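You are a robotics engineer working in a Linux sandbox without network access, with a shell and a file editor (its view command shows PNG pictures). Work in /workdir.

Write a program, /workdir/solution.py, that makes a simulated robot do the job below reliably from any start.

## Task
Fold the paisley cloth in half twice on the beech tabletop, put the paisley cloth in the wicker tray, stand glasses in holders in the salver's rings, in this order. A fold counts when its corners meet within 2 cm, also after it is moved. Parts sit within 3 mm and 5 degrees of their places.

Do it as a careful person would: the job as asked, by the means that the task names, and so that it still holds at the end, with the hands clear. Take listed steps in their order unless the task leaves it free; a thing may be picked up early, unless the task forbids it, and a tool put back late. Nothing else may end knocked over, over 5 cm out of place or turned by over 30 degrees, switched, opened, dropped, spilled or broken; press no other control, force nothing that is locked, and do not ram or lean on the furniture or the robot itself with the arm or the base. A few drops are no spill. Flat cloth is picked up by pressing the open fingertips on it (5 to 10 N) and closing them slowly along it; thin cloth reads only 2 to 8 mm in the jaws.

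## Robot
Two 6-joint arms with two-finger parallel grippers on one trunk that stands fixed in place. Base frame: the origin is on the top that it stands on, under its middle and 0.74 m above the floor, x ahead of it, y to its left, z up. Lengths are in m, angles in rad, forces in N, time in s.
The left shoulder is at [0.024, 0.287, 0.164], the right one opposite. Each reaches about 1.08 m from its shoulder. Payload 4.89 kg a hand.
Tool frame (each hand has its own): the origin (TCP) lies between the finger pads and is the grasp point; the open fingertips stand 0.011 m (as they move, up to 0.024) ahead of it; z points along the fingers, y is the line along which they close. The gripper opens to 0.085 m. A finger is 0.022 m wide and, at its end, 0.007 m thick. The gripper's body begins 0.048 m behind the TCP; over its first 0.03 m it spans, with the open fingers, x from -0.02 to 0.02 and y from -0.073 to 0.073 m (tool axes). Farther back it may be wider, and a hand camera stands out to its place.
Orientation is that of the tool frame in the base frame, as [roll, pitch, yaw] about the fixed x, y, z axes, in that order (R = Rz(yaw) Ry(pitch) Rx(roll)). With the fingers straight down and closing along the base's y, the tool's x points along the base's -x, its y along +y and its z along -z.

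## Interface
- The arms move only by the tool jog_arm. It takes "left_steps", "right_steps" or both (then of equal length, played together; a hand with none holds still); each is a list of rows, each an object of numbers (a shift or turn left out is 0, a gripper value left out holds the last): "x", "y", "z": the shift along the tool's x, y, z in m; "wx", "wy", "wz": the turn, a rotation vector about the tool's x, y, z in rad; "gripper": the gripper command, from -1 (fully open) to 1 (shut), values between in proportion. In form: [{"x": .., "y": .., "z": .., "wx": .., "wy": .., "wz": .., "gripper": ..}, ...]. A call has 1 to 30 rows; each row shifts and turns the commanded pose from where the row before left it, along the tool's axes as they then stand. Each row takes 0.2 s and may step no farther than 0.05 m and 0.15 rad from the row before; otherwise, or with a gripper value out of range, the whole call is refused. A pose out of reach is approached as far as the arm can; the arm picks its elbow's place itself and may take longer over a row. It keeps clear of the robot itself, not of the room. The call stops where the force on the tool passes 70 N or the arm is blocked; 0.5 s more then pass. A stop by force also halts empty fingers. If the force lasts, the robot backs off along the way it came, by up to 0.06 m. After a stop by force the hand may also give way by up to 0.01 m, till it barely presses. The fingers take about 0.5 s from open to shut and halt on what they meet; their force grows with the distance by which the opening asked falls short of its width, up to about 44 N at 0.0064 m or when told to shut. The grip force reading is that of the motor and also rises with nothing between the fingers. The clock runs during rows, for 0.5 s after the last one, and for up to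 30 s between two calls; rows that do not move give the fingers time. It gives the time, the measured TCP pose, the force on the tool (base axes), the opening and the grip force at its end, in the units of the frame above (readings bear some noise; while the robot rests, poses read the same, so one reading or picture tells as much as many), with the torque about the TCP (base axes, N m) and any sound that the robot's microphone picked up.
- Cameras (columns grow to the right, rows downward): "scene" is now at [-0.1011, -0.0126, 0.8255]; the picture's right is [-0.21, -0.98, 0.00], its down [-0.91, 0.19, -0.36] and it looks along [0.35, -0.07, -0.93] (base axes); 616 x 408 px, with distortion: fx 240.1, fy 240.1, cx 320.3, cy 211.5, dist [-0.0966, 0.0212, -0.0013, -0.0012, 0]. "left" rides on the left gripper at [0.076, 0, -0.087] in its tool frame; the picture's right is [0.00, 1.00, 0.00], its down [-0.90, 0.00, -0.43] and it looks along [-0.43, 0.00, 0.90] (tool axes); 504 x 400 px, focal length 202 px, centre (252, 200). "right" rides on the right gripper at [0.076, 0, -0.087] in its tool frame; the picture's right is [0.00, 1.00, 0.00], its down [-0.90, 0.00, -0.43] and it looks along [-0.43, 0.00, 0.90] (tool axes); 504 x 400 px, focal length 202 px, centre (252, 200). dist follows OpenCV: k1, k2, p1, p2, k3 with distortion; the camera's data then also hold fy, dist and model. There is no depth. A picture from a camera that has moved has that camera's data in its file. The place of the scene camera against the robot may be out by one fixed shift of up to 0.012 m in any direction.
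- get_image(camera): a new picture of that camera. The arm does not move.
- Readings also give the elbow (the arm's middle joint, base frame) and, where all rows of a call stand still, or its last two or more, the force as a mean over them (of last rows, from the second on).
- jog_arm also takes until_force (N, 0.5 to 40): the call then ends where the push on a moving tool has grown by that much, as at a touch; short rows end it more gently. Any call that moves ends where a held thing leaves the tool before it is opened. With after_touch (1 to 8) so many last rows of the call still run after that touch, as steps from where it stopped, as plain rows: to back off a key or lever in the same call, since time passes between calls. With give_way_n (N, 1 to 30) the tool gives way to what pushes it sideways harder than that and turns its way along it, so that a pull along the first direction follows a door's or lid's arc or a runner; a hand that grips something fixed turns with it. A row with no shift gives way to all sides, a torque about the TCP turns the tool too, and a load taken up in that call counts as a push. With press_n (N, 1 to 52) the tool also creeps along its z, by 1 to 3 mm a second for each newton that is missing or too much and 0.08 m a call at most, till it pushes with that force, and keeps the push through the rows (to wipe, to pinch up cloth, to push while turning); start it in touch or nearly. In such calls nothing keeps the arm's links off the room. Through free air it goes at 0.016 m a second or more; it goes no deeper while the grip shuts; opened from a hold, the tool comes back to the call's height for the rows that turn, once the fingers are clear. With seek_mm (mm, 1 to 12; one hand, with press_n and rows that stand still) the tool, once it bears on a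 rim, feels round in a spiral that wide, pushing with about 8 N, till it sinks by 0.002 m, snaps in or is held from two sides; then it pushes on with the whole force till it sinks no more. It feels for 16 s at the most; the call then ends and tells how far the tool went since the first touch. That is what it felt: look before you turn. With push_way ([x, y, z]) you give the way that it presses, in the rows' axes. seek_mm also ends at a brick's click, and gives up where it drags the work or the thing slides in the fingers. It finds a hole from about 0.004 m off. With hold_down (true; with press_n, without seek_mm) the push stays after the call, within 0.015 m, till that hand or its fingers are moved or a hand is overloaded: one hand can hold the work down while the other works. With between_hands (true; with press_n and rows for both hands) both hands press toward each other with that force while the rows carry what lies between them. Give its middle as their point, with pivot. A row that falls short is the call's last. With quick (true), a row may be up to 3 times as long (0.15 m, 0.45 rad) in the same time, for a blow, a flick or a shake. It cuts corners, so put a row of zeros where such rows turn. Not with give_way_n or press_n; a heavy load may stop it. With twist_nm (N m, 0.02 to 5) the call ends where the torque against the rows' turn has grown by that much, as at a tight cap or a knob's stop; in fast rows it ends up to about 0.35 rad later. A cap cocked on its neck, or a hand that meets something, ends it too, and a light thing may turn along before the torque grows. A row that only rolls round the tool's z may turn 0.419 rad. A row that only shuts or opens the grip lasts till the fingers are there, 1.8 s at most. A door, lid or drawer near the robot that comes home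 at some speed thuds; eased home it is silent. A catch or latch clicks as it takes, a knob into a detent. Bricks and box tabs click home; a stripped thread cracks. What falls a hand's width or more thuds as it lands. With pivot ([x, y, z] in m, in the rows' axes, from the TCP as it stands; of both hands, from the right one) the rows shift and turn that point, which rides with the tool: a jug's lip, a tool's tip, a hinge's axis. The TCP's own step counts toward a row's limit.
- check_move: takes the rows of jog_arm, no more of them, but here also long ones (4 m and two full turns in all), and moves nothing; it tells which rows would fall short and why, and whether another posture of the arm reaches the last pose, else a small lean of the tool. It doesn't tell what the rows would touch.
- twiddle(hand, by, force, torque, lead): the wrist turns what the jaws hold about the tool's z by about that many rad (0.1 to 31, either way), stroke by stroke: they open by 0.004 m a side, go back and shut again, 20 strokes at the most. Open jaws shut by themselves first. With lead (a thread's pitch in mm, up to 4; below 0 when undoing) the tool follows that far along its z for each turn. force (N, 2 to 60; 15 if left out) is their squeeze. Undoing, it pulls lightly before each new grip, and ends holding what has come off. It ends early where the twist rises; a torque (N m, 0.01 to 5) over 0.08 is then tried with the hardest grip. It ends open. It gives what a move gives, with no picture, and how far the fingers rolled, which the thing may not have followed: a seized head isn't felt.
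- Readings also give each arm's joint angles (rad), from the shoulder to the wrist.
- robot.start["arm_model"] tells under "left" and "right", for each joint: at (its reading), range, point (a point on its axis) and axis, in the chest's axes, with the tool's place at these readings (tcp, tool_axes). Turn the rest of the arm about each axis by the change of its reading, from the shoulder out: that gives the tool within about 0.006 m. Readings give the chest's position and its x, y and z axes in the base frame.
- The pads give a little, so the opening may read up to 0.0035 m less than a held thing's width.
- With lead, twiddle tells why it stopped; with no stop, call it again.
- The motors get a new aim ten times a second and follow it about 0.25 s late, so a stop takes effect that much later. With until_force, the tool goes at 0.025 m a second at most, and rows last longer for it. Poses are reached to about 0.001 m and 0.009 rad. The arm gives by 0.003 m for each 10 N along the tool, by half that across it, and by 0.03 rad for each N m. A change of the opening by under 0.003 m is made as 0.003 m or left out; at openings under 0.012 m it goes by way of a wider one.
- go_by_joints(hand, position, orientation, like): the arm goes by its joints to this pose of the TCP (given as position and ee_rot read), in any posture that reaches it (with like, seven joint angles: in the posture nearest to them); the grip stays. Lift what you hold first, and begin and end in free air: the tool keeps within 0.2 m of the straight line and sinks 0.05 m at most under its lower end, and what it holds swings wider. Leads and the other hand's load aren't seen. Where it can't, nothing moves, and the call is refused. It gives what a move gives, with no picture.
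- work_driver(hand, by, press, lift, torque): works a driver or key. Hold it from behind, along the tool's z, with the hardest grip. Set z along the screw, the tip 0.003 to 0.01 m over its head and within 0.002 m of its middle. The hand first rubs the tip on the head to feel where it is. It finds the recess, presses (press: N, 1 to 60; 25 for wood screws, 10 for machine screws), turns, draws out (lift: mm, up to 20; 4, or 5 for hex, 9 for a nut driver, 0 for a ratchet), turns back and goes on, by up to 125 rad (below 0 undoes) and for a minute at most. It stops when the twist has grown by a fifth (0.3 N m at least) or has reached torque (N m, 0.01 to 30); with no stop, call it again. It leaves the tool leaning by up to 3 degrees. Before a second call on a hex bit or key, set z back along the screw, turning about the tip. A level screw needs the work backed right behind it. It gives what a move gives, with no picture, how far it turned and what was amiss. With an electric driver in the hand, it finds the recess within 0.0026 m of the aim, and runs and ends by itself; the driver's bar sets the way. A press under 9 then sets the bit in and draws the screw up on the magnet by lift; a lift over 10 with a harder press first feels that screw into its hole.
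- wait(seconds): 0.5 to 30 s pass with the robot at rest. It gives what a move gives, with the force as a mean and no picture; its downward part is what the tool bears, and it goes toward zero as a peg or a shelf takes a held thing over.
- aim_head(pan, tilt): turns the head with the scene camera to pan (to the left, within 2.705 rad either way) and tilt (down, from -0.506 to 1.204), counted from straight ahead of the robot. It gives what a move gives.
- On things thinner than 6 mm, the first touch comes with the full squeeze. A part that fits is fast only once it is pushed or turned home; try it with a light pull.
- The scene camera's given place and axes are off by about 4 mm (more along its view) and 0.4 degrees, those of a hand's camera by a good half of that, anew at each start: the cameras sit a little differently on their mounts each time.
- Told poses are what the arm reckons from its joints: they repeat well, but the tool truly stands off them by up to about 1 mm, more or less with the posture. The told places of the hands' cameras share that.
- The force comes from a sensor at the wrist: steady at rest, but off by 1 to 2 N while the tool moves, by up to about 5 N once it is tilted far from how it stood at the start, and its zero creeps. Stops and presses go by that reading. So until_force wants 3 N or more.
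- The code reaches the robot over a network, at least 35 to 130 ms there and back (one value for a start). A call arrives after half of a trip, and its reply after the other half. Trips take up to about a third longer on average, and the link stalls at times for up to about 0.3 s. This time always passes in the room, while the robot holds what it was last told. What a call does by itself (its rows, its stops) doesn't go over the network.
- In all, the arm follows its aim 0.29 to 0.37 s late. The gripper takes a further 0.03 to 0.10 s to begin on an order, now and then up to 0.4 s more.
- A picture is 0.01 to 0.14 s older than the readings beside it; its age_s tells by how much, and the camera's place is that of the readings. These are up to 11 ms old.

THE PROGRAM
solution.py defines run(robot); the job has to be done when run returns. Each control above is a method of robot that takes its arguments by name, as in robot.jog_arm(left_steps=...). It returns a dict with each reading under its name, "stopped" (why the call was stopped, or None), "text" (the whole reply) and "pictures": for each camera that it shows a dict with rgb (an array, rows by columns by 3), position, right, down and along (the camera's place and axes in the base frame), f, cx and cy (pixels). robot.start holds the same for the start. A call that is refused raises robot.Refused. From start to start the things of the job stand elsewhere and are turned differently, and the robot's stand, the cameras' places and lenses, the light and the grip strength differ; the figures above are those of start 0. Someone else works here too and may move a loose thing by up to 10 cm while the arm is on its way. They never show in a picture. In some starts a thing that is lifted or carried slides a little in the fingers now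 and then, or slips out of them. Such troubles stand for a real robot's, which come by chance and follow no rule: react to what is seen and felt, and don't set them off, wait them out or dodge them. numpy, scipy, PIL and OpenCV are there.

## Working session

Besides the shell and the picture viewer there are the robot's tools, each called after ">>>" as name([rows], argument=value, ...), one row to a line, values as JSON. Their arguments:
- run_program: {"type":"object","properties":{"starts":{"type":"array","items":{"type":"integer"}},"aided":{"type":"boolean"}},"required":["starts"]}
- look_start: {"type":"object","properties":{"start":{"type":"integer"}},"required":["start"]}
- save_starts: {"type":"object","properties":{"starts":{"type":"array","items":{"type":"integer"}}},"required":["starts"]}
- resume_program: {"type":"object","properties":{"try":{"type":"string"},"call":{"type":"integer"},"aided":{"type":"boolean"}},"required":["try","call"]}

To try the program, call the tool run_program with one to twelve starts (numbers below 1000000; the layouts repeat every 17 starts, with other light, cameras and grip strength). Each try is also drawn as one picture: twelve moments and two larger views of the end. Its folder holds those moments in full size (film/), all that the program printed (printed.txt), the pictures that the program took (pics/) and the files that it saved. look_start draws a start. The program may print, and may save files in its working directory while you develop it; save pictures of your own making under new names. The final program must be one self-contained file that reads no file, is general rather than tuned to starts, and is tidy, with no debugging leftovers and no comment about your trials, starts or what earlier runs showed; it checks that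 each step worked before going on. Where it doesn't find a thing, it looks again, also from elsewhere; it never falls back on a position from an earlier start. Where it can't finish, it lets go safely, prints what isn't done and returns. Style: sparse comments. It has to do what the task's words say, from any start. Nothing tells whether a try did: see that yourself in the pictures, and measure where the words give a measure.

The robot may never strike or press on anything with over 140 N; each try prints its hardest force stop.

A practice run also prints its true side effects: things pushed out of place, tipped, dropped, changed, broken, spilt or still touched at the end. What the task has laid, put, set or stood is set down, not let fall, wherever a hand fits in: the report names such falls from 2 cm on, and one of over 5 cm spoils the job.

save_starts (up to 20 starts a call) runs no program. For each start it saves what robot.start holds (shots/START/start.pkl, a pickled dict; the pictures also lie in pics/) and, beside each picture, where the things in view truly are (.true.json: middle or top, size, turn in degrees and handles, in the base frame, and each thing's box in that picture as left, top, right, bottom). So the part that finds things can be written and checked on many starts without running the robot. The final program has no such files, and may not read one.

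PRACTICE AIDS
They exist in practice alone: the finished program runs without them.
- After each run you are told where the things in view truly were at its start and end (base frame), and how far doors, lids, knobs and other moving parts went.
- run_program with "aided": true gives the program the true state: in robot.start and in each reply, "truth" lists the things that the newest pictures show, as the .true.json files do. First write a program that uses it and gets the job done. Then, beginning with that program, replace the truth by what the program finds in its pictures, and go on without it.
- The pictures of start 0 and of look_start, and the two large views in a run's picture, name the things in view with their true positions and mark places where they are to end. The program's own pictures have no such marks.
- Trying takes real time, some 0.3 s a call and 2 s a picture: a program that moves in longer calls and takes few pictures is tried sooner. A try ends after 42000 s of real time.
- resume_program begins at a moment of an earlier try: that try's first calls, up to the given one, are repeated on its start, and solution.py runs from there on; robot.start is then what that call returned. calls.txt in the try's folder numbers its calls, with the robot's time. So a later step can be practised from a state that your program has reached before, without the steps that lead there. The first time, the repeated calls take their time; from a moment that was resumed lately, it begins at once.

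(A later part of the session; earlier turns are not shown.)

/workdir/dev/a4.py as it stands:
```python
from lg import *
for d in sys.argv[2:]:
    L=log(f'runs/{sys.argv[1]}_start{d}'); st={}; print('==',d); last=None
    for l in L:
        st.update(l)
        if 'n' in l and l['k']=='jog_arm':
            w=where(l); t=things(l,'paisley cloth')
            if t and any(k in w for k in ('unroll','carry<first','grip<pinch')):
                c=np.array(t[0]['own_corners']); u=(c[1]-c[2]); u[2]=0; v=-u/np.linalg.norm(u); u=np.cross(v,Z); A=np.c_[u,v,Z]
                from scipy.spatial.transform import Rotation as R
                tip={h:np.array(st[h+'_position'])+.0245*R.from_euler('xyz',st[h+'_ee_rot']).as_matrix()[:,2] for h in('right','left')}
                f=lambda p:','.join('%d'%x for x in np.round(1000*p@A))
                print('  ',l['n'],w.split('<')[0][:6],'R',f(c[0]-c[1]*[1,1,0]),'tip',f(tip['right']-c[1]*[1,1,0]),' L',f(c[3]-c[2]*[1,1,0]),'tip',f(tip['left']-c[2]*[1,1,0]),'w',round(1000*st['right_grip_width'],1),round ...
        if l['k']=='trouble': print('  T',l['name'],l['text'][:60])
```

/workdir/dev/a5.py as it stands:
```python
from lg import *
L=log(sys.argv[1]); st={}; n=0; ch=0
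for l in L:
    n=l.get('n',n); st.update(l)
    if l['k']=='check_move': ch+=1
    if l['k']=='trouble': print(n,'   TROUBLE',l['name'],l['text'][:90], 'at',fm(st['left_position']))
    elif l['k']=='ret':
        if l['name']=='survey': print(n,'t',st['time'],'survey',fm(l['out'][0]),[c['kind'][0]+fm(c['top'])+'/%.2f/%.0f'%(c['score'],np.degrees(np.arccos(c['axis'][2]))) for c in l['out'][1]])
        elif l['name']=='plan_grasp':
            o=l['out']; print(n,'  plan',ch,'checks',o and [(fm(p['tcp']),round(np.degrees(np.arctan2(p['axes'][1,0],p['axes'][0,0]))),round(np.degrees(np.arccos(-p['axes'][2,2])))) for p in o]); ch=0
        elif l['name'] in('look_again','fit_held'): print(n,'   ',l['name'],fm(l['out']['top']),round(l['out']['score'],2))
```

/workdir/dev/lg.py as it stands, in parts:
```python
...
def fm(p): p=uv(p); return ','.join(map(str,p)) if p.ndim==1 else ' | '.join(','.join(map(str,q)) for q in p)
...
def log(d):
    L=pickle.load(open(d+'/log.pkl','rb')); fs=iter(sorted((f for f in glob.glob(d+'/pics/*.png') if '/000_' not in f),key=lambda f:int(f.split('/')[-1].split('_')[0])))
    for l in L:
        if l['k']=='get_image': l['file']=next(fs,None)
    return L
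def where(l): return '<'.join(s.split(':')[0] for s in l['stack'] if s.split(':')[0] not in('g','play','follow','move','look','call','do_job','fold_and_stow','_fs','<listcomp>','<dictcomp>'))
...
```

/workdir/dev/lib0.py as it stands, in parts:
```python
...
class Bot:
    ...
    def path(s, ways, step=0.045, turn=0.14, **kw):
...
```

```bash
cd /workdir; python3 dev/a4.py 016 1 5 16 6 7 9 14 3 13 15 | cut -c1-130
```

```text
== 1
   112 grip R -264,-2,1 tip -262,19,1  L -262,-10,1 tip -262,-26,1 w 2.3 2.3
   113 carry R -122,-5,93 tip -120,16,93  L -119,-13,94 tip -118,-28,93 w 2.3 2.3
   116 carry R -30,0,11 tip -29,21,12  L -36,-7,13 tip -35,-22,13 w 2.3 2.3
   117 unroll R -28,1,7 tip -28,21,7  L -31,-8,9 tip -30,-23,7 w 2.3 2.3
   118 unroll R -28,1,6 tip -28,21,7  L -31,-8,8 tip -30,-23,7 w 2.3 2.3
   119 unroll R 8,0,13 tip -6,20,9  L 5,-7,13 tip -9,-21,10 w 47.6 48.3
   120 lift_o R 8,0,12 tip -7,19,80  L 5,-7,13 tip -9,-21,79 w 47.6 48.3
  T clamp_overhang an arm fell short of its goal
  T stow an arm fell short of its goal
== 5
   84 grip R -266,2,1 tip -265,20,1  L -261,-9,1 tip -261,-26,1 w 3.2 2.4
   85 carry R -123,-2,90 tip -122,17,91  L -117,-11,95 tip -117,-29,94 w 3.2 2.4
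   88 carry R -36,4,12 tip -35,23,13  L -34,-7,13 tip -34,-24,12 w 3.2 2.7
   89 unroll R -32,4,6 tip -32,23,7  L -32,-7,9 tip -31,-25,8 w 3.2 2.7
   90 unroll R -32,4,5 tip -32,23,6  L -31,-8,8 tip -31,-25,6 w 3.2 2.4
   91 unroll R 0,1,13 tip -12,21,9  L 4,-7,13 tip -10,-24,9 w 48.1 48.1
   92 lift_o R 3,0,8 tip -11,20,80  L 4,-7,13 tip -10,-24,79 w 48.1 48.1
  T clamp_overhang an arm fell short of its goal
  T second_fold an arm fell short of its goal
== 16
   115 grip R -266,0,1 tip -264,20,1  L -264,-11,2 tip -263,-23,1 w 2.3 2.3
   116 carry R -124,-2,92 tip -122,18,92  L -119,-14,94 tip -119,-25,93 w 2.3 2.3
   119 carry R -36,4,11 tip -36,24,12  L -41,-9,15 tip -40,-20,14 w 2.3 2.3
   120 unroll R -33,3,6 tip -32,23,7  L -33,-4,7 tip -32,-15,6 w 2.3 2.3
   121 unroll R -31,4,5 tip -31,24,6  L -32,-3,7 tip -31,-15,6 w 2.3 2.3
   122 unroll R 2,2,8 tip -10,23,9  L -1,-10,25 tip -9,-17,8 w 48.5 47.9
   123 lift_o R 2,2,9 tip -10,23,78  L 4,-5,16 tip -9,-16,77 w 48.5 47.9
== 6
   86 grip R -262,-3,1 tip -261,18,1  L -262,-8,2 tip -263,-24,1 w 2.8 2.8
   87 carry R -121,-3,92 tip -119,17,93  L -119,-10,94 tip -118,-25,93 w 2.8 2.8
   90 carry R -37,0,12 tip -36,20,12  L -40,-7,13 tip -39,-23,12 w 2.8 2.8
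   91 unroll R -35,-1,8 tip -34,20,9  L -40,-7,10 tip -38,-23,9 w 2.8 2.8
   92 unroll R -35,-1,8 tip -34,20,9  L -39,-8,10 tip -37,-23,8 w 2.8 2.8
   93 unroll R 4,-1,9 tip -13,19,14  L 0,-8,12 tip -14,-22,14 w 48.0 48.0
   94 lift_o R 4,-1,9 tip -13,20,84  L 0,-6,12 tip -14,-21,84 w 48.0 48.0
  T clamp_overhang an arm fell short of its goal
  T second_fold an arm fell short of its goal
== 7
   81 grip R -264,5,1 tip -263,21,1  L -263,-11,1 tip -263,-26,1 w 3.0 2.2
   82 carry R -123,2,91 tip -122,19,92  L -119,-13,94 tip -118,-28,94 w 3.0 2.2
   85 carry R -49,3,12 tip -49,20,12  L -35,-8,15 tip -35,-23,14 w 3.0 2.2
   86 unroll R -49,3,6 tip -48,19,6  L -28,-9,10 tip -28,-24,8 w 3.0 2.2
   87 unroll R -49,2,5 tip -47,19,5  L -29,-9,10 tip -29,-23,9 w 3.0 2.2
   88 unroll R -43,10,6 tip -26,18,12  L -29,-9,6 tip -8,-22,14 w 48.5 48.1
   89 lift_o R -50,7,3 tip -25,19,81  L -49,-7,6 tip -7,-23,84 w 48.1 48.1
   99 grip R -52,9,3 tip -36,75,109  L -40,-12,22 tip -44,-28,2 w 85.1 7.0
   112 grip R -44,5,7 tip -41,38,4  L -58,-13,18 tip -52,-80,109 w 4.1 84.7
   125 grip R -52,2,7 tip -28,87,109  L -29,-30,26 tip -31,-41,2 w 85.1 3.3
  T stow the cloth does not lie inside the tray
== 9
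   124 grip R -263,-2,2 tip -262,20,1  L -263,-11,1 tip -263,-27,1 w 2.2 2.2
   125 carry R -122,-3,93 tip -121,19,93  L -120,-11,93 tip -119,-28,94 w 2.2 2.2
   128 carry R -37,1,12 tip -36,22,12  L -42,-8,12 tip -40,-25,12 w 2.2 2.2
   129 unroll R -36,0,8 tip -35,22,7  L -39,-9,8 tip -38,-26,7 w 2.2 2.2
   130 unroll R -36,0,3 tip -35,22,3  L -38,-9,4 tip -38,-25,3 w 2.2 2.2
   131 unroll R -3,0,14 tip -12,21,0  L -4,-7,13 tip -15,-24,0 w 48.1 48.5
   132 lift_o R -1,0,14 tip -13,21,69  L -4,-8,14 tip -15,-23,70 w 47.7 47.7
  T clamp_overhang an arm fell short of its goal
  T second_fold an arm fell short of its goal
== 14
   98 grip R -263,-2,1 tip -262,20,1  L -261,-9,2 tip -261,-28,1 w 2.2 2.2
   99 carry R -121,-5,91 tip -120,17,90  L -118,-9,95 tip -118,-29,94 w 2.2 2.2
   102 carry R -39,1,13 tip -38,22,13  L -42,-6,13 tip -42,-26,12 w 2.2 2.2
   103 unroll R -36,0,8 tip -36,22,7  L -42,-6,9 tip -41,-26,7 w 2.2 2.2
   104 unroll R -36,-1,3 tip -35,22,2  L -41,-6,5 tip -41,-26,3 w 2.2 2.2
   105 unroll R -2,0,15 tip -12,21,0  L -5,-6,16 tip -17,-25,0 w 48.8 48.8
   106 lift_o R -1,1,14 tip -11,21,69  L -4,-6,13 tip -17,-24,70 w 48.5 48.8
== 3
   69 grip R -262,-1,1 tip -261,19,1  L -263,-10,1 tip -262,-29,1 w 2.3 2.3
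   70 carry R -119,-2,92 tip -119,18,92  L -120,-11,94 tip -119,-30,94 w 2.3 2.3
   73 carry R -35,2,12 tip -36,22,11  L -41,-6,11 tip -40,-24,11 w 2.3 2.3
   74 unroll R -44,12,19 tip -36,22,11  L -50,-22,19 tip -40,-24,11 w 25.6 25.6
   75 unroll R 2,4,18 tip -5,23,15  L -7,-6,14 tip -10,-24,14 w 25.6 25.6
   76 unroll R 2,4,17 tip 13,23,16  L -7,-6,14 tip 10,-22,16 w 25.6 25.6
   77 unroll R 2,4,17 tip 15,23,62  L -7,-6,14 tip 10,-23,61 w 25.6 25.6
== 13
   68 grip R -263,3,1 tip -262,21,1  L -260,-11,2 tip -260,-26,1 w 3.5 2.5
   69 carry R -123,2,89 tip -122,19,90  L -116,-13,96 tip -116,-29,95 w 3.5 2.5
   72 carry R -43,5,12 tip -41,22,13  L -37,-10,13 tip -37,-26,12 w 3.5 2.5
   73 unroll R -51,10,18 tip -41,21,13  L -45,-30,25 tip -38,-26,12 w 24.5 25.5
   74 unroll R -13,-2,16 tip -12,22,16  L -1,-11,16 tip -7,-26,15 w 24.5 25.5
   75 unroll R -13,-2,16 tip 9,20,19  L -1,-11,16 tip 13,-26,17 w 24.5 25.5
   76 unroll R -13,-2,16 tip 10,20,63  L -1,-11,16 tip 12,-26,62 w 24.5 25.5
  T first_fold the right hand cannot get a view of the place
== 15
   114 grip R -262,-2,1 tip -261,19,0  L -264,-10,6 tip -263,-28,1 w 2.3 2.1
   115 carry R -123,-2,92 tip -122,20,90  L -120,-9,98 tip -120,-27,93 w 2.3 2.1
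   118 carry R -35,2,13 tip -36,23,11  L -40,-6,16 tip -41,-23,12 w 2.3 2.1
   119 unroll R -44,13,21 tip -36,22,12  L -56,-7,17 tip -41,-23,12 w 25.5 25.3
   120 unroll R 4,8,16 tip -6,24,15  L -30,-9,23 tip -11,-23,14 w 25.5 25.3
   121 unroll R 9,8,11 tip 1,23,15  L -20,-10,30 tip -2,-23,15 w 25.3 25.3
  T first_fold an arm fell short of its goal
```

```bash
cd /workdir; cat > dev/a6.py <<'E'
from lg import *
# last calls before each trouble
for d in sys.argv[2:]:
    L=log(f'runs/{sys.argv[1]}_start{d}'); print('==',d); seen=set()
    for i,l in enumerate(L):
        if l['k']=='trouble':
            J=[m for m in L[:i] if m['k']=='jog_arm' ]
            m=J[-1]
            if m['n'] in seen: continue
            seen.add(m['n'])
            print(' ',l['name'],l['text'][:50],'| call',m['n'],[s for s in m['stack'] if s.split(':')[0] not in('g','call','play')][:4],'L',fm(m['left_position']),'R',fm(m['right_position']),np.round(m['right_ee_rot'],2),'jR',m['right_joint angles'],'F',m['left_force'],m['right_force'])
E
python3 dev/a6.py 016 1 2 4 5 6 7 9 13 15 | cut -c1-420
```

```text
== 1
  clamp_overhang an arm fell short of its goal | call 167 ['follow:632', 'move:645', 'clamp:949', 'clamp_overhang:969'] L 494,580,300 R 294,-463,-4 [ 1.93  0.   -2.36] jR [0.009, 0.834, 0.0, 1.532, 1.288, 0.838, -1.227] F [-0.1, -0.3, -0.6] [-4.7, 14.6, -57.4]
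== 2
  transfer an arm fell short of its goal | call 167 ['follow:632', 'move:645', 'transfer:1323', 'persist:1371'] L -135,-317,58 R -612,-289,300 [ 3.14 -0.01  0.64] jR [-2.875, -0.372, 0.0, 1.986, 1.606, 1.573, -0.379] F [-9.5, 17.6, -1.8] [0.6, -0.3, -0.6]
== 4
  transfer an arm fell short of its goal | call 126 ['follow:632', 'move:645', 'transfer:1323', 'persist:1371'] L -137,-322,60 R -612,-290,300 [-3.14  0.    0.65] jR [-2.875, -0.377, 0.0, 1.993, 1.616, 1.573, -0.379] F [-6.5, 9.6, 0.0] [-0.3, -0.5, -0.3]
== 5
  clamp_overhang an arm fell short of its goal | call 112 ['follow:632', 'move:645', 'clamp:949', 'clamp_overhang:969'] L 490,581,300 R 369,-462,-5 [ 1.93 -0.   -2.35] jR [0.087, 0.949, 0.0, 1.293, 1.203, 0.777, -1.173] F [0.6, 0.6, -0.3] [-0.8, 18.5, -52.7]
== 6
  clamp_overhang an arm fell short of its goal | call 114 ['follow:632', 'move:645', 'clamp:949', 'clamp_overhang:969'] L 491,580,301 R 321,-464,-6 [ 1.93  0.   -2.35] jR [0.038, 0.876, 0.0, 1.445, 1.26, 0.817, -1.208] F [0.2, -0.5, 0.0] [-2.4, 17.4, -64.5]
== 7
  stow the cloth does not lie inside the tray | call 182 ['follow:632', 'move:645', 'look_down:694', 'stow:1023'] L 491,580,302 R 553,-273,183 [3.14 0.   2.18] jR [0.702, 0.812, 0.0, 0.841, 1.653, 1.573, 1.658] F [0.1, 0.0, 0.3] [-0.3, 0.0, -0.1]
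== 9
  clamp_overhang an arm fell short of its goal | call 152 ['follow:632', 'move:645', 'clamp:949', 'clamp_overhang:969'] L 492,579,304 R 305,-463,-5 [ 1.93 -0.   -2.35] jR [0.024, 0.855, 0.0, 1.489, 1.271, 0.836, -1.22] F [-0.1, 0.5, -0.5] [-1.3, 16.8, -56.8]
== 13
  first_fold the right hand cannot get a view of the place | call 78 ['follow:632', 'move:645', 'look_down:694', 'first_fold:912'] L 461,-57,133 R 541,-351,85 [ 2.75 -0.   -0.69] jR [0.63, 1.173, 0.0, 0.353, 1.15, 1.665, -1.799] F [0.7, -0.8, 1.2] [0.2, 0.2, -0.5]
== 15
  first_fold an arm fell short of its goal | call 121 ['follow:632', 'unroll:1436', 'first_fold:910', 'fold_and_stow:1031'] L 515,-41,38 R 561,-395,38 [ 2.74 -0.   -0.63] jR [0.593, 1.382, 0.0, 0.051, 1.059, 1.705, -1.895] F [-0.7, -0.3, 1.1] [-0.3, -1.8, 0.8]
```

```bash
cd /workdir; python3 dev/a2.py runs/016_start1 121 171 | cut -c1-230; python3 dev/a2.py runs/016_start9 140 155 | cut -c1-230
```

```text
122 148.4 look_down<first_fold 395,-411,12 | 387,-410,1 | 418,-12,1 | 422,-19,13 w 85.1 47.6 374,-390,103  
123 148.4 look_down<first_fold  w 85.1 47.6 374,-390,103 142_left.png 
125 150.7 look_down<first_fold  w 85.1 85.1 371,-333,133  
126 150.7 look_down<first_fold  w 85.1 85.1 371,-333,133 146_right.png 
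   top 427,-13,0
   top 398,-407,0
   out 396,-410,0
   clamp_place 0.34625880593268854
128 153.3 travel<press  w 70.4 70.4 329,-316,80  
129 154.5 press<drag  w 70.4 70.4 330,-317,30  
130 157.0 press<drag 396,-412,10 | 387,-410,1 | 418,-12,1 | 421,-19,15 w 70.8 71.3 331,-317,18  
   press {'left': np.float64(0.0023000000000000034), 'right': np.float64(0.0025000000000000022)}
131 159.3 drag<second_fold 346,-471,10 | 338,-471,-2 | 340,-71,1 | 343,-78,15 w 70.8 70.8 273,-382,18  
132 160.4 lift_off<drag 345,-471,12 | 337,-472,-2 | 341,-72,1 | 344,-78,13 w 70.4 70.4 272,-383,87  
133 167.2 travel<park  w 85.1 70.4 272,-383,87  
134 168.5 travel<park  w 85.1 70.4 272,-383,87  
136 172.5 look_down<clamp_overhang  w 85.1 85.1 353,-471,143  
137 172.5 look_down<clamp_overhang  w 85.1 85.1 353,-471,143 159_right.png 
   out 347,-470,0
   skew 0.07134896004799998
   clamp_place 0.346494881692324
139 176.5 clamp<clamp_overhang  w 85.1 70.4 300,-454,6  
140 179.4 clamp<clamp_overhang 347,-470,11 | 337,-470,8 | 341,-72,1 | 344,-78,13 w 85.1 2.8 299,-472,12  
   top 348,-467,0
141 182.7 carry<second_fold 346,-194,160 | 338,-209,162 | 341,-72,1 | 344,-78,13 w 85.1 2.3 301,-211,164  
142 182.7 second_fold  w 85.1 2.3 301,-211,164 165_right.png 
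   top 348,-75,0
143 184.7 carry<second_fold 345,-75,26 | 337,-82,34 | 340,-69,1 | 348,-74,6 w 85.1 2.3 299,-86,38  
144 186.7 second_fold 346,-67,2 | 337,-71,5 | 340,-69,1 | 348,-74,2 w 85.1 15.6 299,-37,98  
146 189.1 look_down<second_fold  w 85.1 85.1 352,-75,143  
147 189.1 look_down<second_fold  w 85.1 85.1 352,-75,143 171_right.png 
   top 339,-76,0
   out 347,-70,0
148 192.9 travel<press  w 85.1 50.4 277,-169,85  
149 194.0 press<drag  w 85.1 50.4 277,-170,34  
150 196.5 press<drag  w 85.1 50.8 278,-170,24  
   press {'right': np.float64(0.003500000000000003)}
151 200.4 drag<stow 351,-454,2 | 348,-445,5 | 351,-448,1 | 345,-457,2 w 85.1 50.8 248,-389,25  
152 201.5 lift_off<drag 351,-455,2 | 347,-446,5 | 350,-449,1 | 344,-457,2 w 85.1 50.4 247,-389,93  
154 203.6 look_down<clamp_overhang  w 85.1 85.1 354,-459,143  
155 203.6 look_down<clamp_overhang  w 85.1 85.1 354,-459,143 180_right.png 
   out 349,-458,0
   skew -0.007339535961599306
   clamp_place 0.34874087324584213
157 207.4 travel<press  w 85.1 60.5 274,-378,83  
158 208.6 press<drag  w 85.1 60.5 274,-377,33  
159 211.1 press<drag 351,-455,2 | 347,-448,5 | 350,-449,1 | 344,-457,2 w 85.1 60.7 274,-377,22  
   press {'right': np.float64(0.0034000000000000002)}
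160 212.2 drag<clamp_overhang 350,-469,0 | 346,-461,4 | 349,-462,-1 | 344,-471,-1 w 85.1 60.7 274,-391,22  
161 213.2 lift_off<drag 350,-469,0 | 346,-462,4 | 349,-463,-1 | 344,-471,-1 w 85.1 60.5 274,-391,91  
163 217.2 look_down<clamp_overhang  w 85.1 85.1 355,-470,144  
164 217.2 look_down<clamp_overhang  w 85.1 85.1 355,-470,144 190_right.png 
   out 348,-471,0
   skew 0.013510830807180121
   clamp_place 0.347576645962425
166 221.2 clamp<clamp_overhang  w 85.1 70.4 294,-454,6  
167 228.5 clamp<clamp_overhang 349,-470,1 | 346,-462,6 | 349,-465,-1 | 344,-472,1 w 85.1 34.0 294,-463,-4  
   TROUBLE clamp_overhang an arm fell short of its goal
   TROUBLE stow an arm fell short of its goal
168 229.8 let_go  w 85.1 34.0 294,-463,-4  
169 230.7 let_go 349,-470,1 | 345,-462,6 | 349,-465,-1 | 344,-472,1 w 85.1 34.0 294,-463,-4  
170 234.5 let_go 348,-471,-4 | 345,-464,4 | 347,-466,-5 | 343,-472,-5 w 85.1 50.4 293,-473,166  
171 236.0 grip  w 85.1 66.5 294,-473,166  
140 170.2 travel<press 397,-392,14 | 398,-392,1 | 436,7,1 | 431,-1,14 w 70.3 70.3 334,-296,79  
141 171.2 press<drag  w 70.3 70.3 334,-296,30  
142 173.7 press<drag 396,-393,15 | 398,-392,1 | 436,7,1 | 430,0,14 w 71.0 71.0 334,-296,18  
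   press {'left': np.float64(0.0023000000000000034), 'right': np.float64(0.002100000000000001)}
143 176.0 drag<second_fold 346,-471,16 | 350,-470,-2 | 349,-69,1 | 344,-77,14 w 71.0 70.7 277,-381,18  
144 177.1 lift_off<drag 348,-471,14 | 350,-470,-2 | 348,-69,1 | 344,-78,14 w 70.3 70.3 276,-381,87  
145 183.9 travel<park  w 85.1 70.3 276,-381,87  
146 185.2 travel<park  w 85.1 70.3 276,-381,87  
148 189.2 look_down<clamp_overhang  w 85.1 85.1 356,-469,143  
149 189.2 look_down<clamp_overhang  w 85.1 85.1 356,-469,143 172_right.png 
   out 352,-470,0
   skew 0.06148813839193491
   clamp_place 0.348429725644875
151 193.5 clamp<clamp_overhang  w 85.1 70.3 305,-452,7  
152 200.8 clamp<clamp_overhang 349,-472,14 | 349,-471,-1 | 348,-69,1 | 344,-78,14 w 85.1 32.6 305,-463,-5  
   TROUBLE clamp_overhang an arm fell short of its goal
   TROUBLE second_fold an arm fell short of its goal
153 202.1 let_go 349,-472,14 | 349,-471,-2 | 348,-69,1 | 344,-78,14 w 85.1 32.6 305,-463,-5  
154 203.0 let_go 349,-472,12 | 349,-472,-3 | 348,-69,1 | 344,-78,14 w 85.1 31.8 305,-463,-5  stopped in row 1 (right hand): the force on the to
155 206.0 let_go 354,-471,-3 | 349,-470,-5 | 348,-69,1 | 344,-78,14 w 85.1 49.2 305,-463,150  
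```

```bash
cd /workdir; python3 dev/a5.py runs/016_start4 | cut -c1-200;  python3 dev/a5.py runs/016_start2 | cut -c1-200 | head -24; python3 dev/a2.py runs/016_start4 122 131 left "silver glass holder" | cut -c1-250; ls runs/016_start4/film; python3 - <<'E'
import sys; sys.path.insert(0,'/workdir/dev')
from lg import *
for d,ns in ((4,(124,125,126,127,128,129,130)),(2,(166,167,168,169,170))):
    for l in log(f'runs/016_start{d}'):
        if l.get('n') in ns and l['k']=='jog_arm': print(l['n'],l['time'],fm(l['left_position']),l['left_ee_rot'],l['left_force'],l['left_torque'],l['left_joint angles'],l['left_elbow'],l['left_grip_width'])
E
```

```text
45 t 78.9 survey -62,-371,0 ['g26,-121,86/1.38/0', 'g-49,-122,87/1.37/0', 'g-124,-121,85/1.34/0', 'h27,-201,47/0.88/0', 'h-124,-202,47/0.84/0', 'h-49,-201,45/0.84/0']
55 t 114.2 survey -62,-371,0 ['g-49,-122,87/1.38/0', 'g26,-122,88/1.32/0', 'g-124,-122,85/1.30/0', 'h26,-201,48/0.93/0', 'h-123,-202,50/0.86/0', 'h-49,-201,45/0.84/0']
104   plan 64 checks [('-124,-199,45', 160, 22), ('-134,-368,40', 30, 22)]
121     look_again -124,-202,47 0.86
123     look_again -124,-202,47 0.86
126    TROUBLE transfer an arm fell short of its goal at -137,-322,60
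99 t 97.9 survey -61,-360,0 ['g-49,-118,84/1.16/0', 'g-126,-118,82/1.15/0', 'g26,-119,86/1.11/0', 'h25,-199,48/0.88/0', 'h-50,-199,48/0.83/0', 'h-124,-199,51/0.81/0']
109 t 135.0 survey -61,-360,0 ['g-49,-118,85/1.13/0', 'g26,-119,86/1.11/0', 'g-125,-118,83/1.10/0', 'h25,-199,48/0.82/0', 'h-50,-198,47/0.81/0', 'h-124,-199,51/0.79/0']
145   plan 101 checks [('-125,-197,46', 170, 22), ('-133,-360,40', 35, 22)]
162     look_again -125,-198,47 0.79
164     look_again -125,-199,47 0.79
167    TROUBLE transfer an arm fell short of its goal at -135,-317,58
181 t 195.9 survey -61,-360,0 ['g-49,-119,86/1.14/0', 'g26,-119,86/1.11/0', 'g-125,-118,83/1.11/0', 'h-130,-302,45/0.93/18', 'h25,-198,49/0.85/0', 'h-50,-199,49/0.70/0']
184   plan 19 checks [('-127,-303,40', 55, 35), ('-134,-361,40', 25, 22)]
206     look_again -130,-302,44 0.93
208     look_again -131,-303,42 0.93
212     fit_held -138,-358,65 0.91
230 t 256.6 survey -61,-359,0 ['g-49,-119,86/1.12/0', 'g25,-119,86/1.12/0', 'g-125,-119,84/1.10/1', 'h25,-199,49/0.85/0', 'h-134,-359,47/0.81/0', 'h-50,-199,48/0.70/0']
233   plan 24 checks [('-49,-200,44', 0, 12), ('-60,-361,40', 0, 12)]
239     look_again -50,-199,46 0.7
241     look_again -50,-199,47 0.7
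245     fit_held -62,-360,67 1.04
254 t 293.0 survey -60,-359,0 ['g-49,-119,85/1.15/0', 'g26,-119,86/1.12/0', 'g-126,-118,82/1.09/0', 'h-60,-359,46/0.82/0', 'h-134,-359,46/0.81/0', 'h25,-199,48/0.73/0']
257   plan 6 checks [('26,-200,43', 0, 12), ('16,-362,40', 0, 12)]
263     look_again 25,-199,46 0.73
265     look_again 25,-199,46 0.73
269     fit_held 18,-362,62 1.03
281 t 337.5 survey -60,-358,0 ['g-49,-119,86/1.17/0', 'g26,-119,86/1.13/0', 'g-125,-118,83/1.09/0', 'h14,-360,45/0.85/0', 'h-60,-358,47/0.85/0', 'h-133,-358,48/0.80/0']
284   plan 6 checks [('-122,-119,78', 30, 22), ('-130,-359,84', 30, 22)]
294     look_again -134,-359,45 0.8
122 140.1 take<transfer -125,-213,29/45/0 ; -50,-213,29/45/0 ; 25,-213,29/45/0 w 64.5 85.1 -125,-199,87  
123 140.1 take<transfer  w 64.5 85.1 -125,-199,87 141_left.png 
   look_again -124,-202,47 [0. 0. 1.] 0.86
124 143.1 take<transfer  w 64.5 85.1 -125,-199,41  
125 144.8 grip<take -124,-212,29/45/0 ; -50,-213,29/45/0 ; 25,-213,29/45/0 w 46.9 85.1 -125,-199,41  
126 149.6 transfer<persist -137,-313,46/-72/8 ; -50,-213,29/45/0 ; 25,-213,29/45/0 w 45.1 85.1 -137,-322,60  
   TROUBLE transfer an arm fell short of its goal
127 150.7 let_go<persist -136,-313,45/-72/8 ; -50,-213,29/45/0 ; 25,-213,29/45/0 w 45.5 85.1 -135,-323,59  stopped in row 1 (left hand): the force on the too
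128 153.1 let_go<persist -139,-307,23/-70/9 ; -50,-213,29/45/0 ; 25,-213,29/45/0 w 61.6 85.1 -136,-324,79  
129 155.0 let_go  w 77.7 85.1 -136,-324,151  
130 156.4 let_go  w 77.7 85.1 -136,-324,150  
00_0s.png
01_9s.png
02_24s.png
03_37s.png
04_44s.png
05_54s.png
06_72s.png
07_94s.png
08_106s.png
09_125s.png
10_139s.png
11_156s.png
124 143.1 -125,-199,41 [-3.135, 0.388, 2.796] [-0.6, 0.2, 1.1] [0.0, -0.03, 0.02] [1.504, 0.569, 0.0, 1.773, 2.512, 1.922, 1.127] [0.0681, 0.1911, 0.522] 0.0645
125 144.8 -125,-199,41 [-3.135, 0.388, 2.796] [-0.5, 0.7, 1.3] [-0.05, -0.02, 0.01] [1.504, 0.569, 0.0, 1.773, 2.512, 1.922, 1.127] [0.0681, 0.1911, 0.522] 0.0469
126 149.6 -137,-322,60 [-3.075, 0.234, 1.079] [-6.5, 9.6, 0.0] [0.01, -0.09, -0.37] [1.223, 0.682, 0.0, 1.454, 2.244, 1.353, -0.834] [0.145, 0.166, 0.494] 0.0451
127 150.7 -135,-323,59 [-3.079, 0.236, 1.08] [-0.3, 6.4, -2.8] [0.04, -0.19, -0.2] [1.222, 0.682, 0.0, 1.459, 2.253, 1.354, -0.834] [0.145, 0.166, 0.494] 0.0455
128 153.1 -136,-324,79 [-3.077, 0.232, 1.093] [-0.1, -0.2, 0.6] [0.02, -0.05, 0.0] [1.223, 0.661, 0.0, 1.435, 2.208, 1.356, -0.822] [0.1419, 0.1721, 0.4999] 0.0616
129 155.0 -136,-324,151 [-3.079, 0.234, 1.092] [-0.5, -0.2, 0.6] [0.03, -0.08, 0.0] [1.223, 0.586, 0.0, 1.36, 2.058, 1.356, -0.822] [0.1341, 0.1959, 0.5181] 0.0777
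130 156.4 -136,-324,150 [-3.077, 0.234, 1.093] [-0.5, -0.1, 0.6] [0.02, -0.08, 0.0] [1.223, 0.586, 0.0, 1.36, 2.058, 1.356, -0.822] [0.1341, 0.1959, 0.5181] 0.0777
166 165.7 -127,-197,42 [-3.138, 0.388, 2.969] [-0.7, -1.3, 0.8] [0.15, -0.06, 0.06] [1.517, 0.585, 0.0, 1.717, 2.398, 1.948, 1.325] [0.066, 0.1852, 0.518] 0.0468
167 170.6 -135,-317,58 [-3.07, 0.236, 1.11] [-9.5, 17.6, -1.8] [0.05, -0.04, -0.72] [1.223, 0.674, 0.0, 1.477, 2.262, 1.351, -0.805] [0.1441, 0.1678, 0.4961] 0.0461
168 171.7 -134,-318,57 [-3.07, 0.241, 1.106] [0.8, 1.8, -0.7] [0.03, -0.04, -0.09] [1.22, 0.674, 0.0, 1.48, 2.267, 1.346, -0.812] [0.1443, 0.169, 0.4962] 0.0461
169 173.9 -134,-317,151 [-3.07, 0.241, 1.106] [-0.2, -0.1, 0.4] [0.02, -0.02, -0.02] [1.222, 0.571, 0.0, 1.388, 2.072, 1.347, -0.81] [0.132, 0.2021, 0.5221] 0.0628
```

View /workdir/runs/016_start4/film.png

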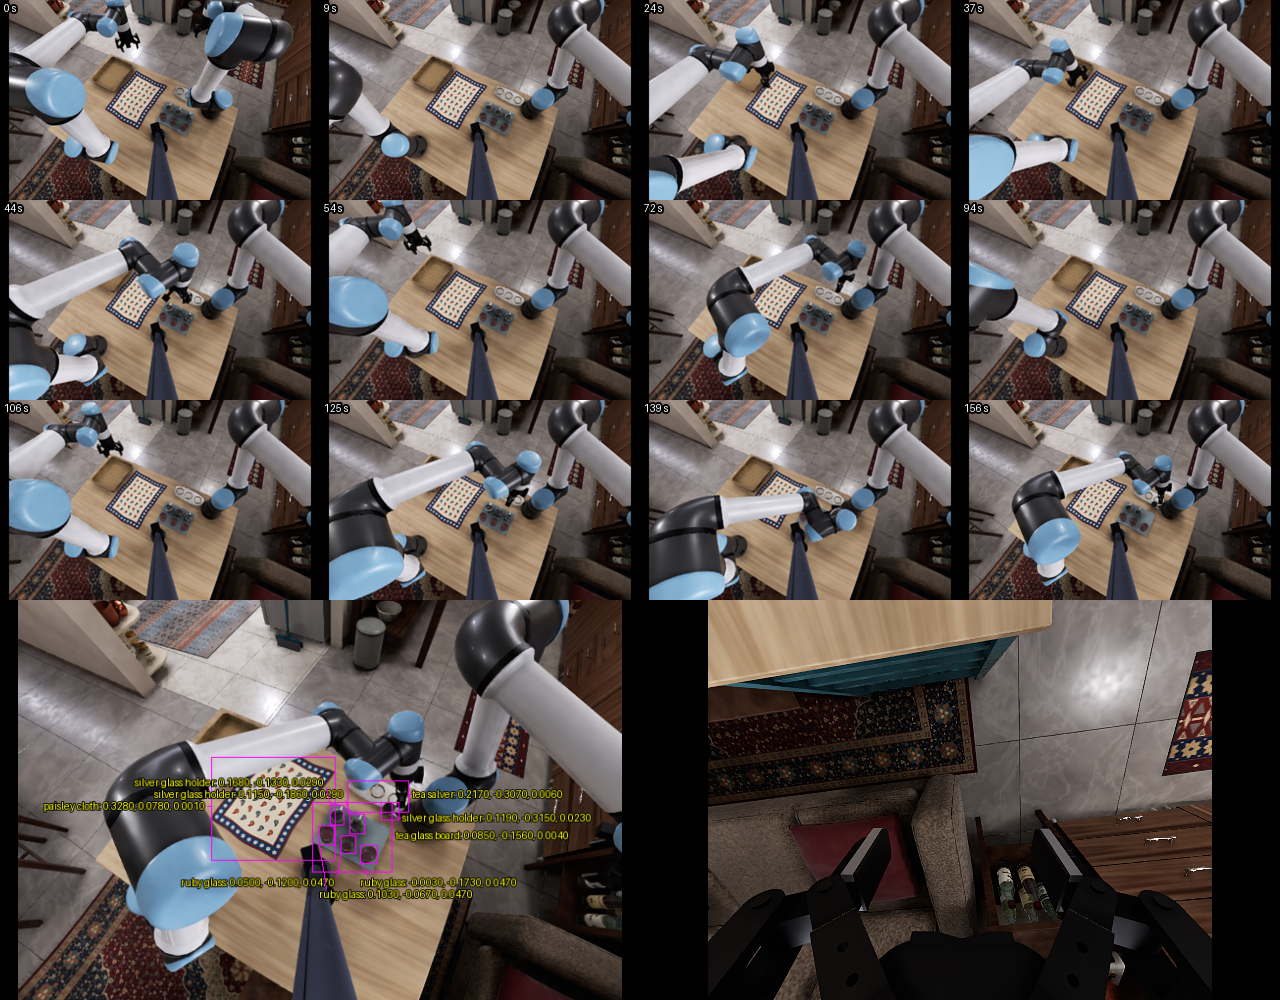

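```bash
cd /workdir; for k in 3 14 16; do echo == $k; python3 dev/a2.py runs/016_start$k 0 999 | grep -A100 "carry<second_fold" | grep -v "travel\|look_down.* w 85.1 85.1 [-0-9,]*  $\|press\|skew\|clamp_place" | cut -c1-150 | sed 's/w 85.1//'; done
```

```text
== 3
98 189.2 carry<second_fold 432,-199,159 | 424,-212,164 | 433,-69,1 | 426,-76,14 w 85.3 2.3 386,-208,166  
99 189.2 second_fold  w 85.3 2.3 386,-208,166 121_right.png 
   top 428,-72,0
100 191.4 carry<second_fold 428,-76,27 | 422,-83,37 | 433,-69,1 | 430,-75,5 w 85.3 2.7 382,-82,38  
101 193.6 second_fold 427,-66,3 | 422,-69,9 | 433,-69,1 | 430,-75,3 w 85.3 15.5 382,-32,98  
103 196.1 look_down<second_fold  w 85.3 84.8 433,-73,143  
104 196.1 look_down<second_fold  w 85.3 84.8 433,-73,143 127_right.png 
   top 424,-74,0
   out 433,-70,0
108 207.6 drag<stow 439,-449,3 | 437,-444,8 | 437,-454,1 | 431,-452,3 w 85.3 50.4 335,-388,24  
109 208.7 lift_off<drag 439,-449,3 | 437,-444,9 | 436,-455,1 | 431,-452,3 w 85.3 50.0 334,-389,92  
111 211.0 look_down<clamp_overhang  w 85.3 85.3 440,-458,142  
112 211.0 look_down<clamp_overhang  w 85.3 85.3 440,-458,142 136_right.png 
   out 437,-458,0
117 219.9 drag<clamp_overhang 438,-460,3 | 437,-455,8 | 436,-465,-3 | 430,-462,2 w 85.3 57.5 362,-389,23  
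118 221.0 lift_off<drag 438,-461,3 | 436,-456,8 | 436,-466,-4 | 430,-464,2 w 85.3 60.1 362,-390,90  stopped in row 2 (right hand): the held thing left
119 221.9 lift_off<drag  w 85.3 60.1 362,-389,93  
121 226.0 look_down<clamp_overhang  w 85.3 85.3 443,-470,143  
122 226.0 look_down<clamp_overhang  w 85.3 85.3 443,-470,143 147_right.png 
   out 436,-467,0
124 230.2 clamp<clamp_overhang  w 85.3 69.9 383,-453,7  
125 234.0 clamp<clamp_overhang 435,-467,20 | 433,-462,21 | 431,-474,13 | 428,-467,21 w 85.3 5.3 382,-465,23  
   top 430,-458,0
126 239.1 stow 564,-310,246 | 576,-309,254 | 552,-293,231 | 566,-301,249 w 85.3 4.4 577,-258,248  
127 239.1 stow 564,-310,246 | 576,-309,253 | 552,-291,230 | 566,-301,248 w 85.3 4.4 577,-258,248 153_right.png 
128 242.7 stow 730,-346,203 | 741,-345,212 | 718,-327,185 | 731,-338,205 w 85.3 4.4 742,-294,206  
129 245.8 stow 612,-318,34 | 629,-320,44 | 600,-298,19 | 614,-310,35 w 85.3 4.4 630,-270,38  
130 248.6 stow 602,-315,8 | 607,-313,12 | 595,-303,6 | 600,-302,8 w 85.3 22.5 591,-261,138  
134 251.7 look_down<stow  w 85.3 85.3 628,-278,182  
135 251.7 look_down<stow  w 85.3 85.3 628,-278,182 162_right.png 
== 14
128 155.6 carry<second_fold 436,-207,162 | 433,-214,161 | 443,-71,1 | 439,-77,12  3.0 390,-212,163  
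129 155.6 second_fold 437,-208,162 | 433,-214,161 | 443,-71,1 | 439,-77,12  3.0 390,-212,163 149_right.png 
   top 441,-72,0
130 157.6 carry<second_fold 438,-78,33 | 436,-86,38 | 444,-71,1 | 441,-76,7  3.0 393,-85,39  
131 159.7 second_fold 439,-66,2 | 436,-68,4 | 444,-71,1 | 441,-76,3  15.5 393,-35,99  
133 162.1 look_down<second_fold   84.7 446,-73,142  
134 162.1 look_down<second_fold   84.7 446,-73,142 155_right.png 
   top 438,-72,0
   out 443,-68,0
138 173.5 drag<stow 444,-454,2 | 441,-450,4 | 439,-457,1 | 433,-456,3  50.3 341,-388,24  
139 174.7 lift_off<drag 444,-454,2 | 441,-450,4 | 438,-458,1 | 433,-456,3  50.0 341,-387,92  
141 176.9 look_down<clamp_overhang   84.7 447,-459,144  
142 176.9 look_down<clamp_overhang   84.7 447,-459,144 165_right.png 
   out 442,-459,0
147 185.6 drag<clamp_overhang 444,-464,-1 | 441,-460,4 | 439,-466,-7 | 433,-466,-1  59.9 368,-390,22  
148 186.8 lift_off<drag 444,-464,0 | 441,-460,4 | 439,-466,-7 | 433,-466,-1  59.9 367,-390,90  
151 190.8 look_down<clamp_overhang   85.1 448,-471,142 175_right.png 
   out 443,-467,0
153 194.9 clamp<clamp_overhang   70.3 388,-454,7  
154 197.6 clamp<clamp_overhang 441,-479,6 | 439,-473,14 | 435,-483,2 | 432,-479,9  4.4 388,-471,12  
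   top 437,-463,0
155 202.8 stow 585,-373,252 | 595,-371,258 | 575,-364,246 | 583,-361,252  4.1 591,-318,251  
156 202.8 stow 585,-373,251 | 595,-371,257 | 574,-363,245 | 583,-362,251  4.1 591,-318,251 181_right.png 
157 206.1 stow 753,-380,204 | 764,-377,212 | 744,-371,198 | 752,-368,204  4.1 761,-325,204  
158 209.2 stow 639,-375,42 | 653,-373,50 | 626,-365,37 | 636,-364,42  4.4 646,-322,41  
159 211.9 stow 624,-371,8 | 631,-371,11 | 616,-363,6 | 619,-358,8  22.6 607,-321,139  
164 214.2 look_down<stow   84.7 624,-334,177  
165 214.2 look_down<stow   84.7 624,-334,177 191_right.png 
== 16
144 184.1 carry<second_fold 356,-200,161 | 351,-209,164 | 348,-74,1 | 351,-78,16 w 84.8 2.3 310,-210,165  
145 184.1 second_fold  w 84.8 2.3 310,-210,165 167_right.png 
   top 355,-73,0
146 186.1 carry<second_fold 352,-75,31 | 348,-82,38 | 348,-71,1 | 356,-75,6 w 84.8 2.3 307,-81,39  
147 188.3 second_fold 351,-62,3 | 346,-65,6 | 349,-71,1 | 357,-74,4 w 84.8 15.5 307,-32,99  
149 190.7 look_down<second_fold  w 84.8 84.8 359,-72,142  
150 190.7 look_down<second_fold  w 84.8 84.8 359,-72,142 173_right.png 
   top 349,-71,0
   out 357,-64,0
154 202.2 drag<stow 364,-448,3 | 360,-443,6 | 354,-446,1 | 350,-455,4 w 84.8 50.5 259,-389,24  
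155 203.3 lift_off<drag 363,-448,3 | 360,-445,6 | 354,-448,1 | 350,-456,4 w 84.8 50.2 259,-389,92  
157 205.5 look_down<clamp_overhang  w 84.8 84.8 364,-459,143  
158 205.5 look_down<clamp_overhang  w 84.8 84.8 364,-459,143 182_right.png 
   out 362,-455,0
163 214.3 drag<clamp_overhang 359,-465,3 | 354,-460,5 | 349,-462,1 | 345,-471,4 w 84.8 60.4 287,-390,24  
164 215.5 lift_off<drag 359,-465,3 | 354,-462,5 | 349,-462,1 | 345,-471,4 w 84.8 60.1 287,-390,91  
166 219.5 look_down<clamp_overhang  w 84.8 84.8 369,-470,143  
167 219.5 look_down<clamp_overhang  w 84.8 84.8 369,-470,143 192_right.png 
   out 358,-470,0
169 223.7 clamp<clamp_overhang  w 84.8 70.0 303,-453,6  
170 227.6 clamp<clamp_overhang 356,-468,26 | 352,-464,28 | 343,-477,7 | 342,-475,24 w 84.8 5.0 303,-466,24  
   top 350,-461,0
171 232.3 stow 489,-371,247 | 501,-366,255 | 482,-360,231 | 485,-359,251 w 84.8 4.0 486,-319,247  
172 232.3 stow 489,-371,247 | 501,-366,255 | 482,-360,231 | 485,-359,250 w 84.8 4.0 486,-319,247 198_right.png 
173 235.9 stow 654,-347,204 | 665,-342,213 | 648,-336,188 | 650,-334,207 w 84.8 4.0 651,-295,205  
174 239.0 stow 549,-365,46 | 553,-361,46 | 528,-348,24 | 541,-353,46 w 84.8 4.3 542,-313,42  
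175 241.8 stow 529,-366,9 | 532,-363,11 | 522,-352,6 | 519,-354,11 w 84.8 22.4 503,-319,141  
177 244.0 look_down<stow  w 84.8 85.1 558,-320,183  
178 244.0 look_down<stow  w 84.8 85.1 558,-320,183 205_right.png 
```

```bash
cd /workdir; python3 - <<'E'
import sys; sys.path.insert(0,'/workdir/dev')
from lg import *
import cv2
ims=[]
for d in (3,14,16):
    L=[l for l in log(f'runs/016_start{d}') if l['k']=='get_image']
    ims+= [cv2.imread(L[-1]['file'])]
L=[l for l in log('runs/016_start7') if l['k']=='get_image' and where(l).startswith('look_down<first_fold')]
ims+=[cv2.imread(l['file']) for l in (L[0],L[1],L[-1])]
cv2.imwrite('dev/m.png',np.vstack([np.hstack(ims[:3]),np.hstack(ims[3:])]))
E
```

```text
(no output)
```

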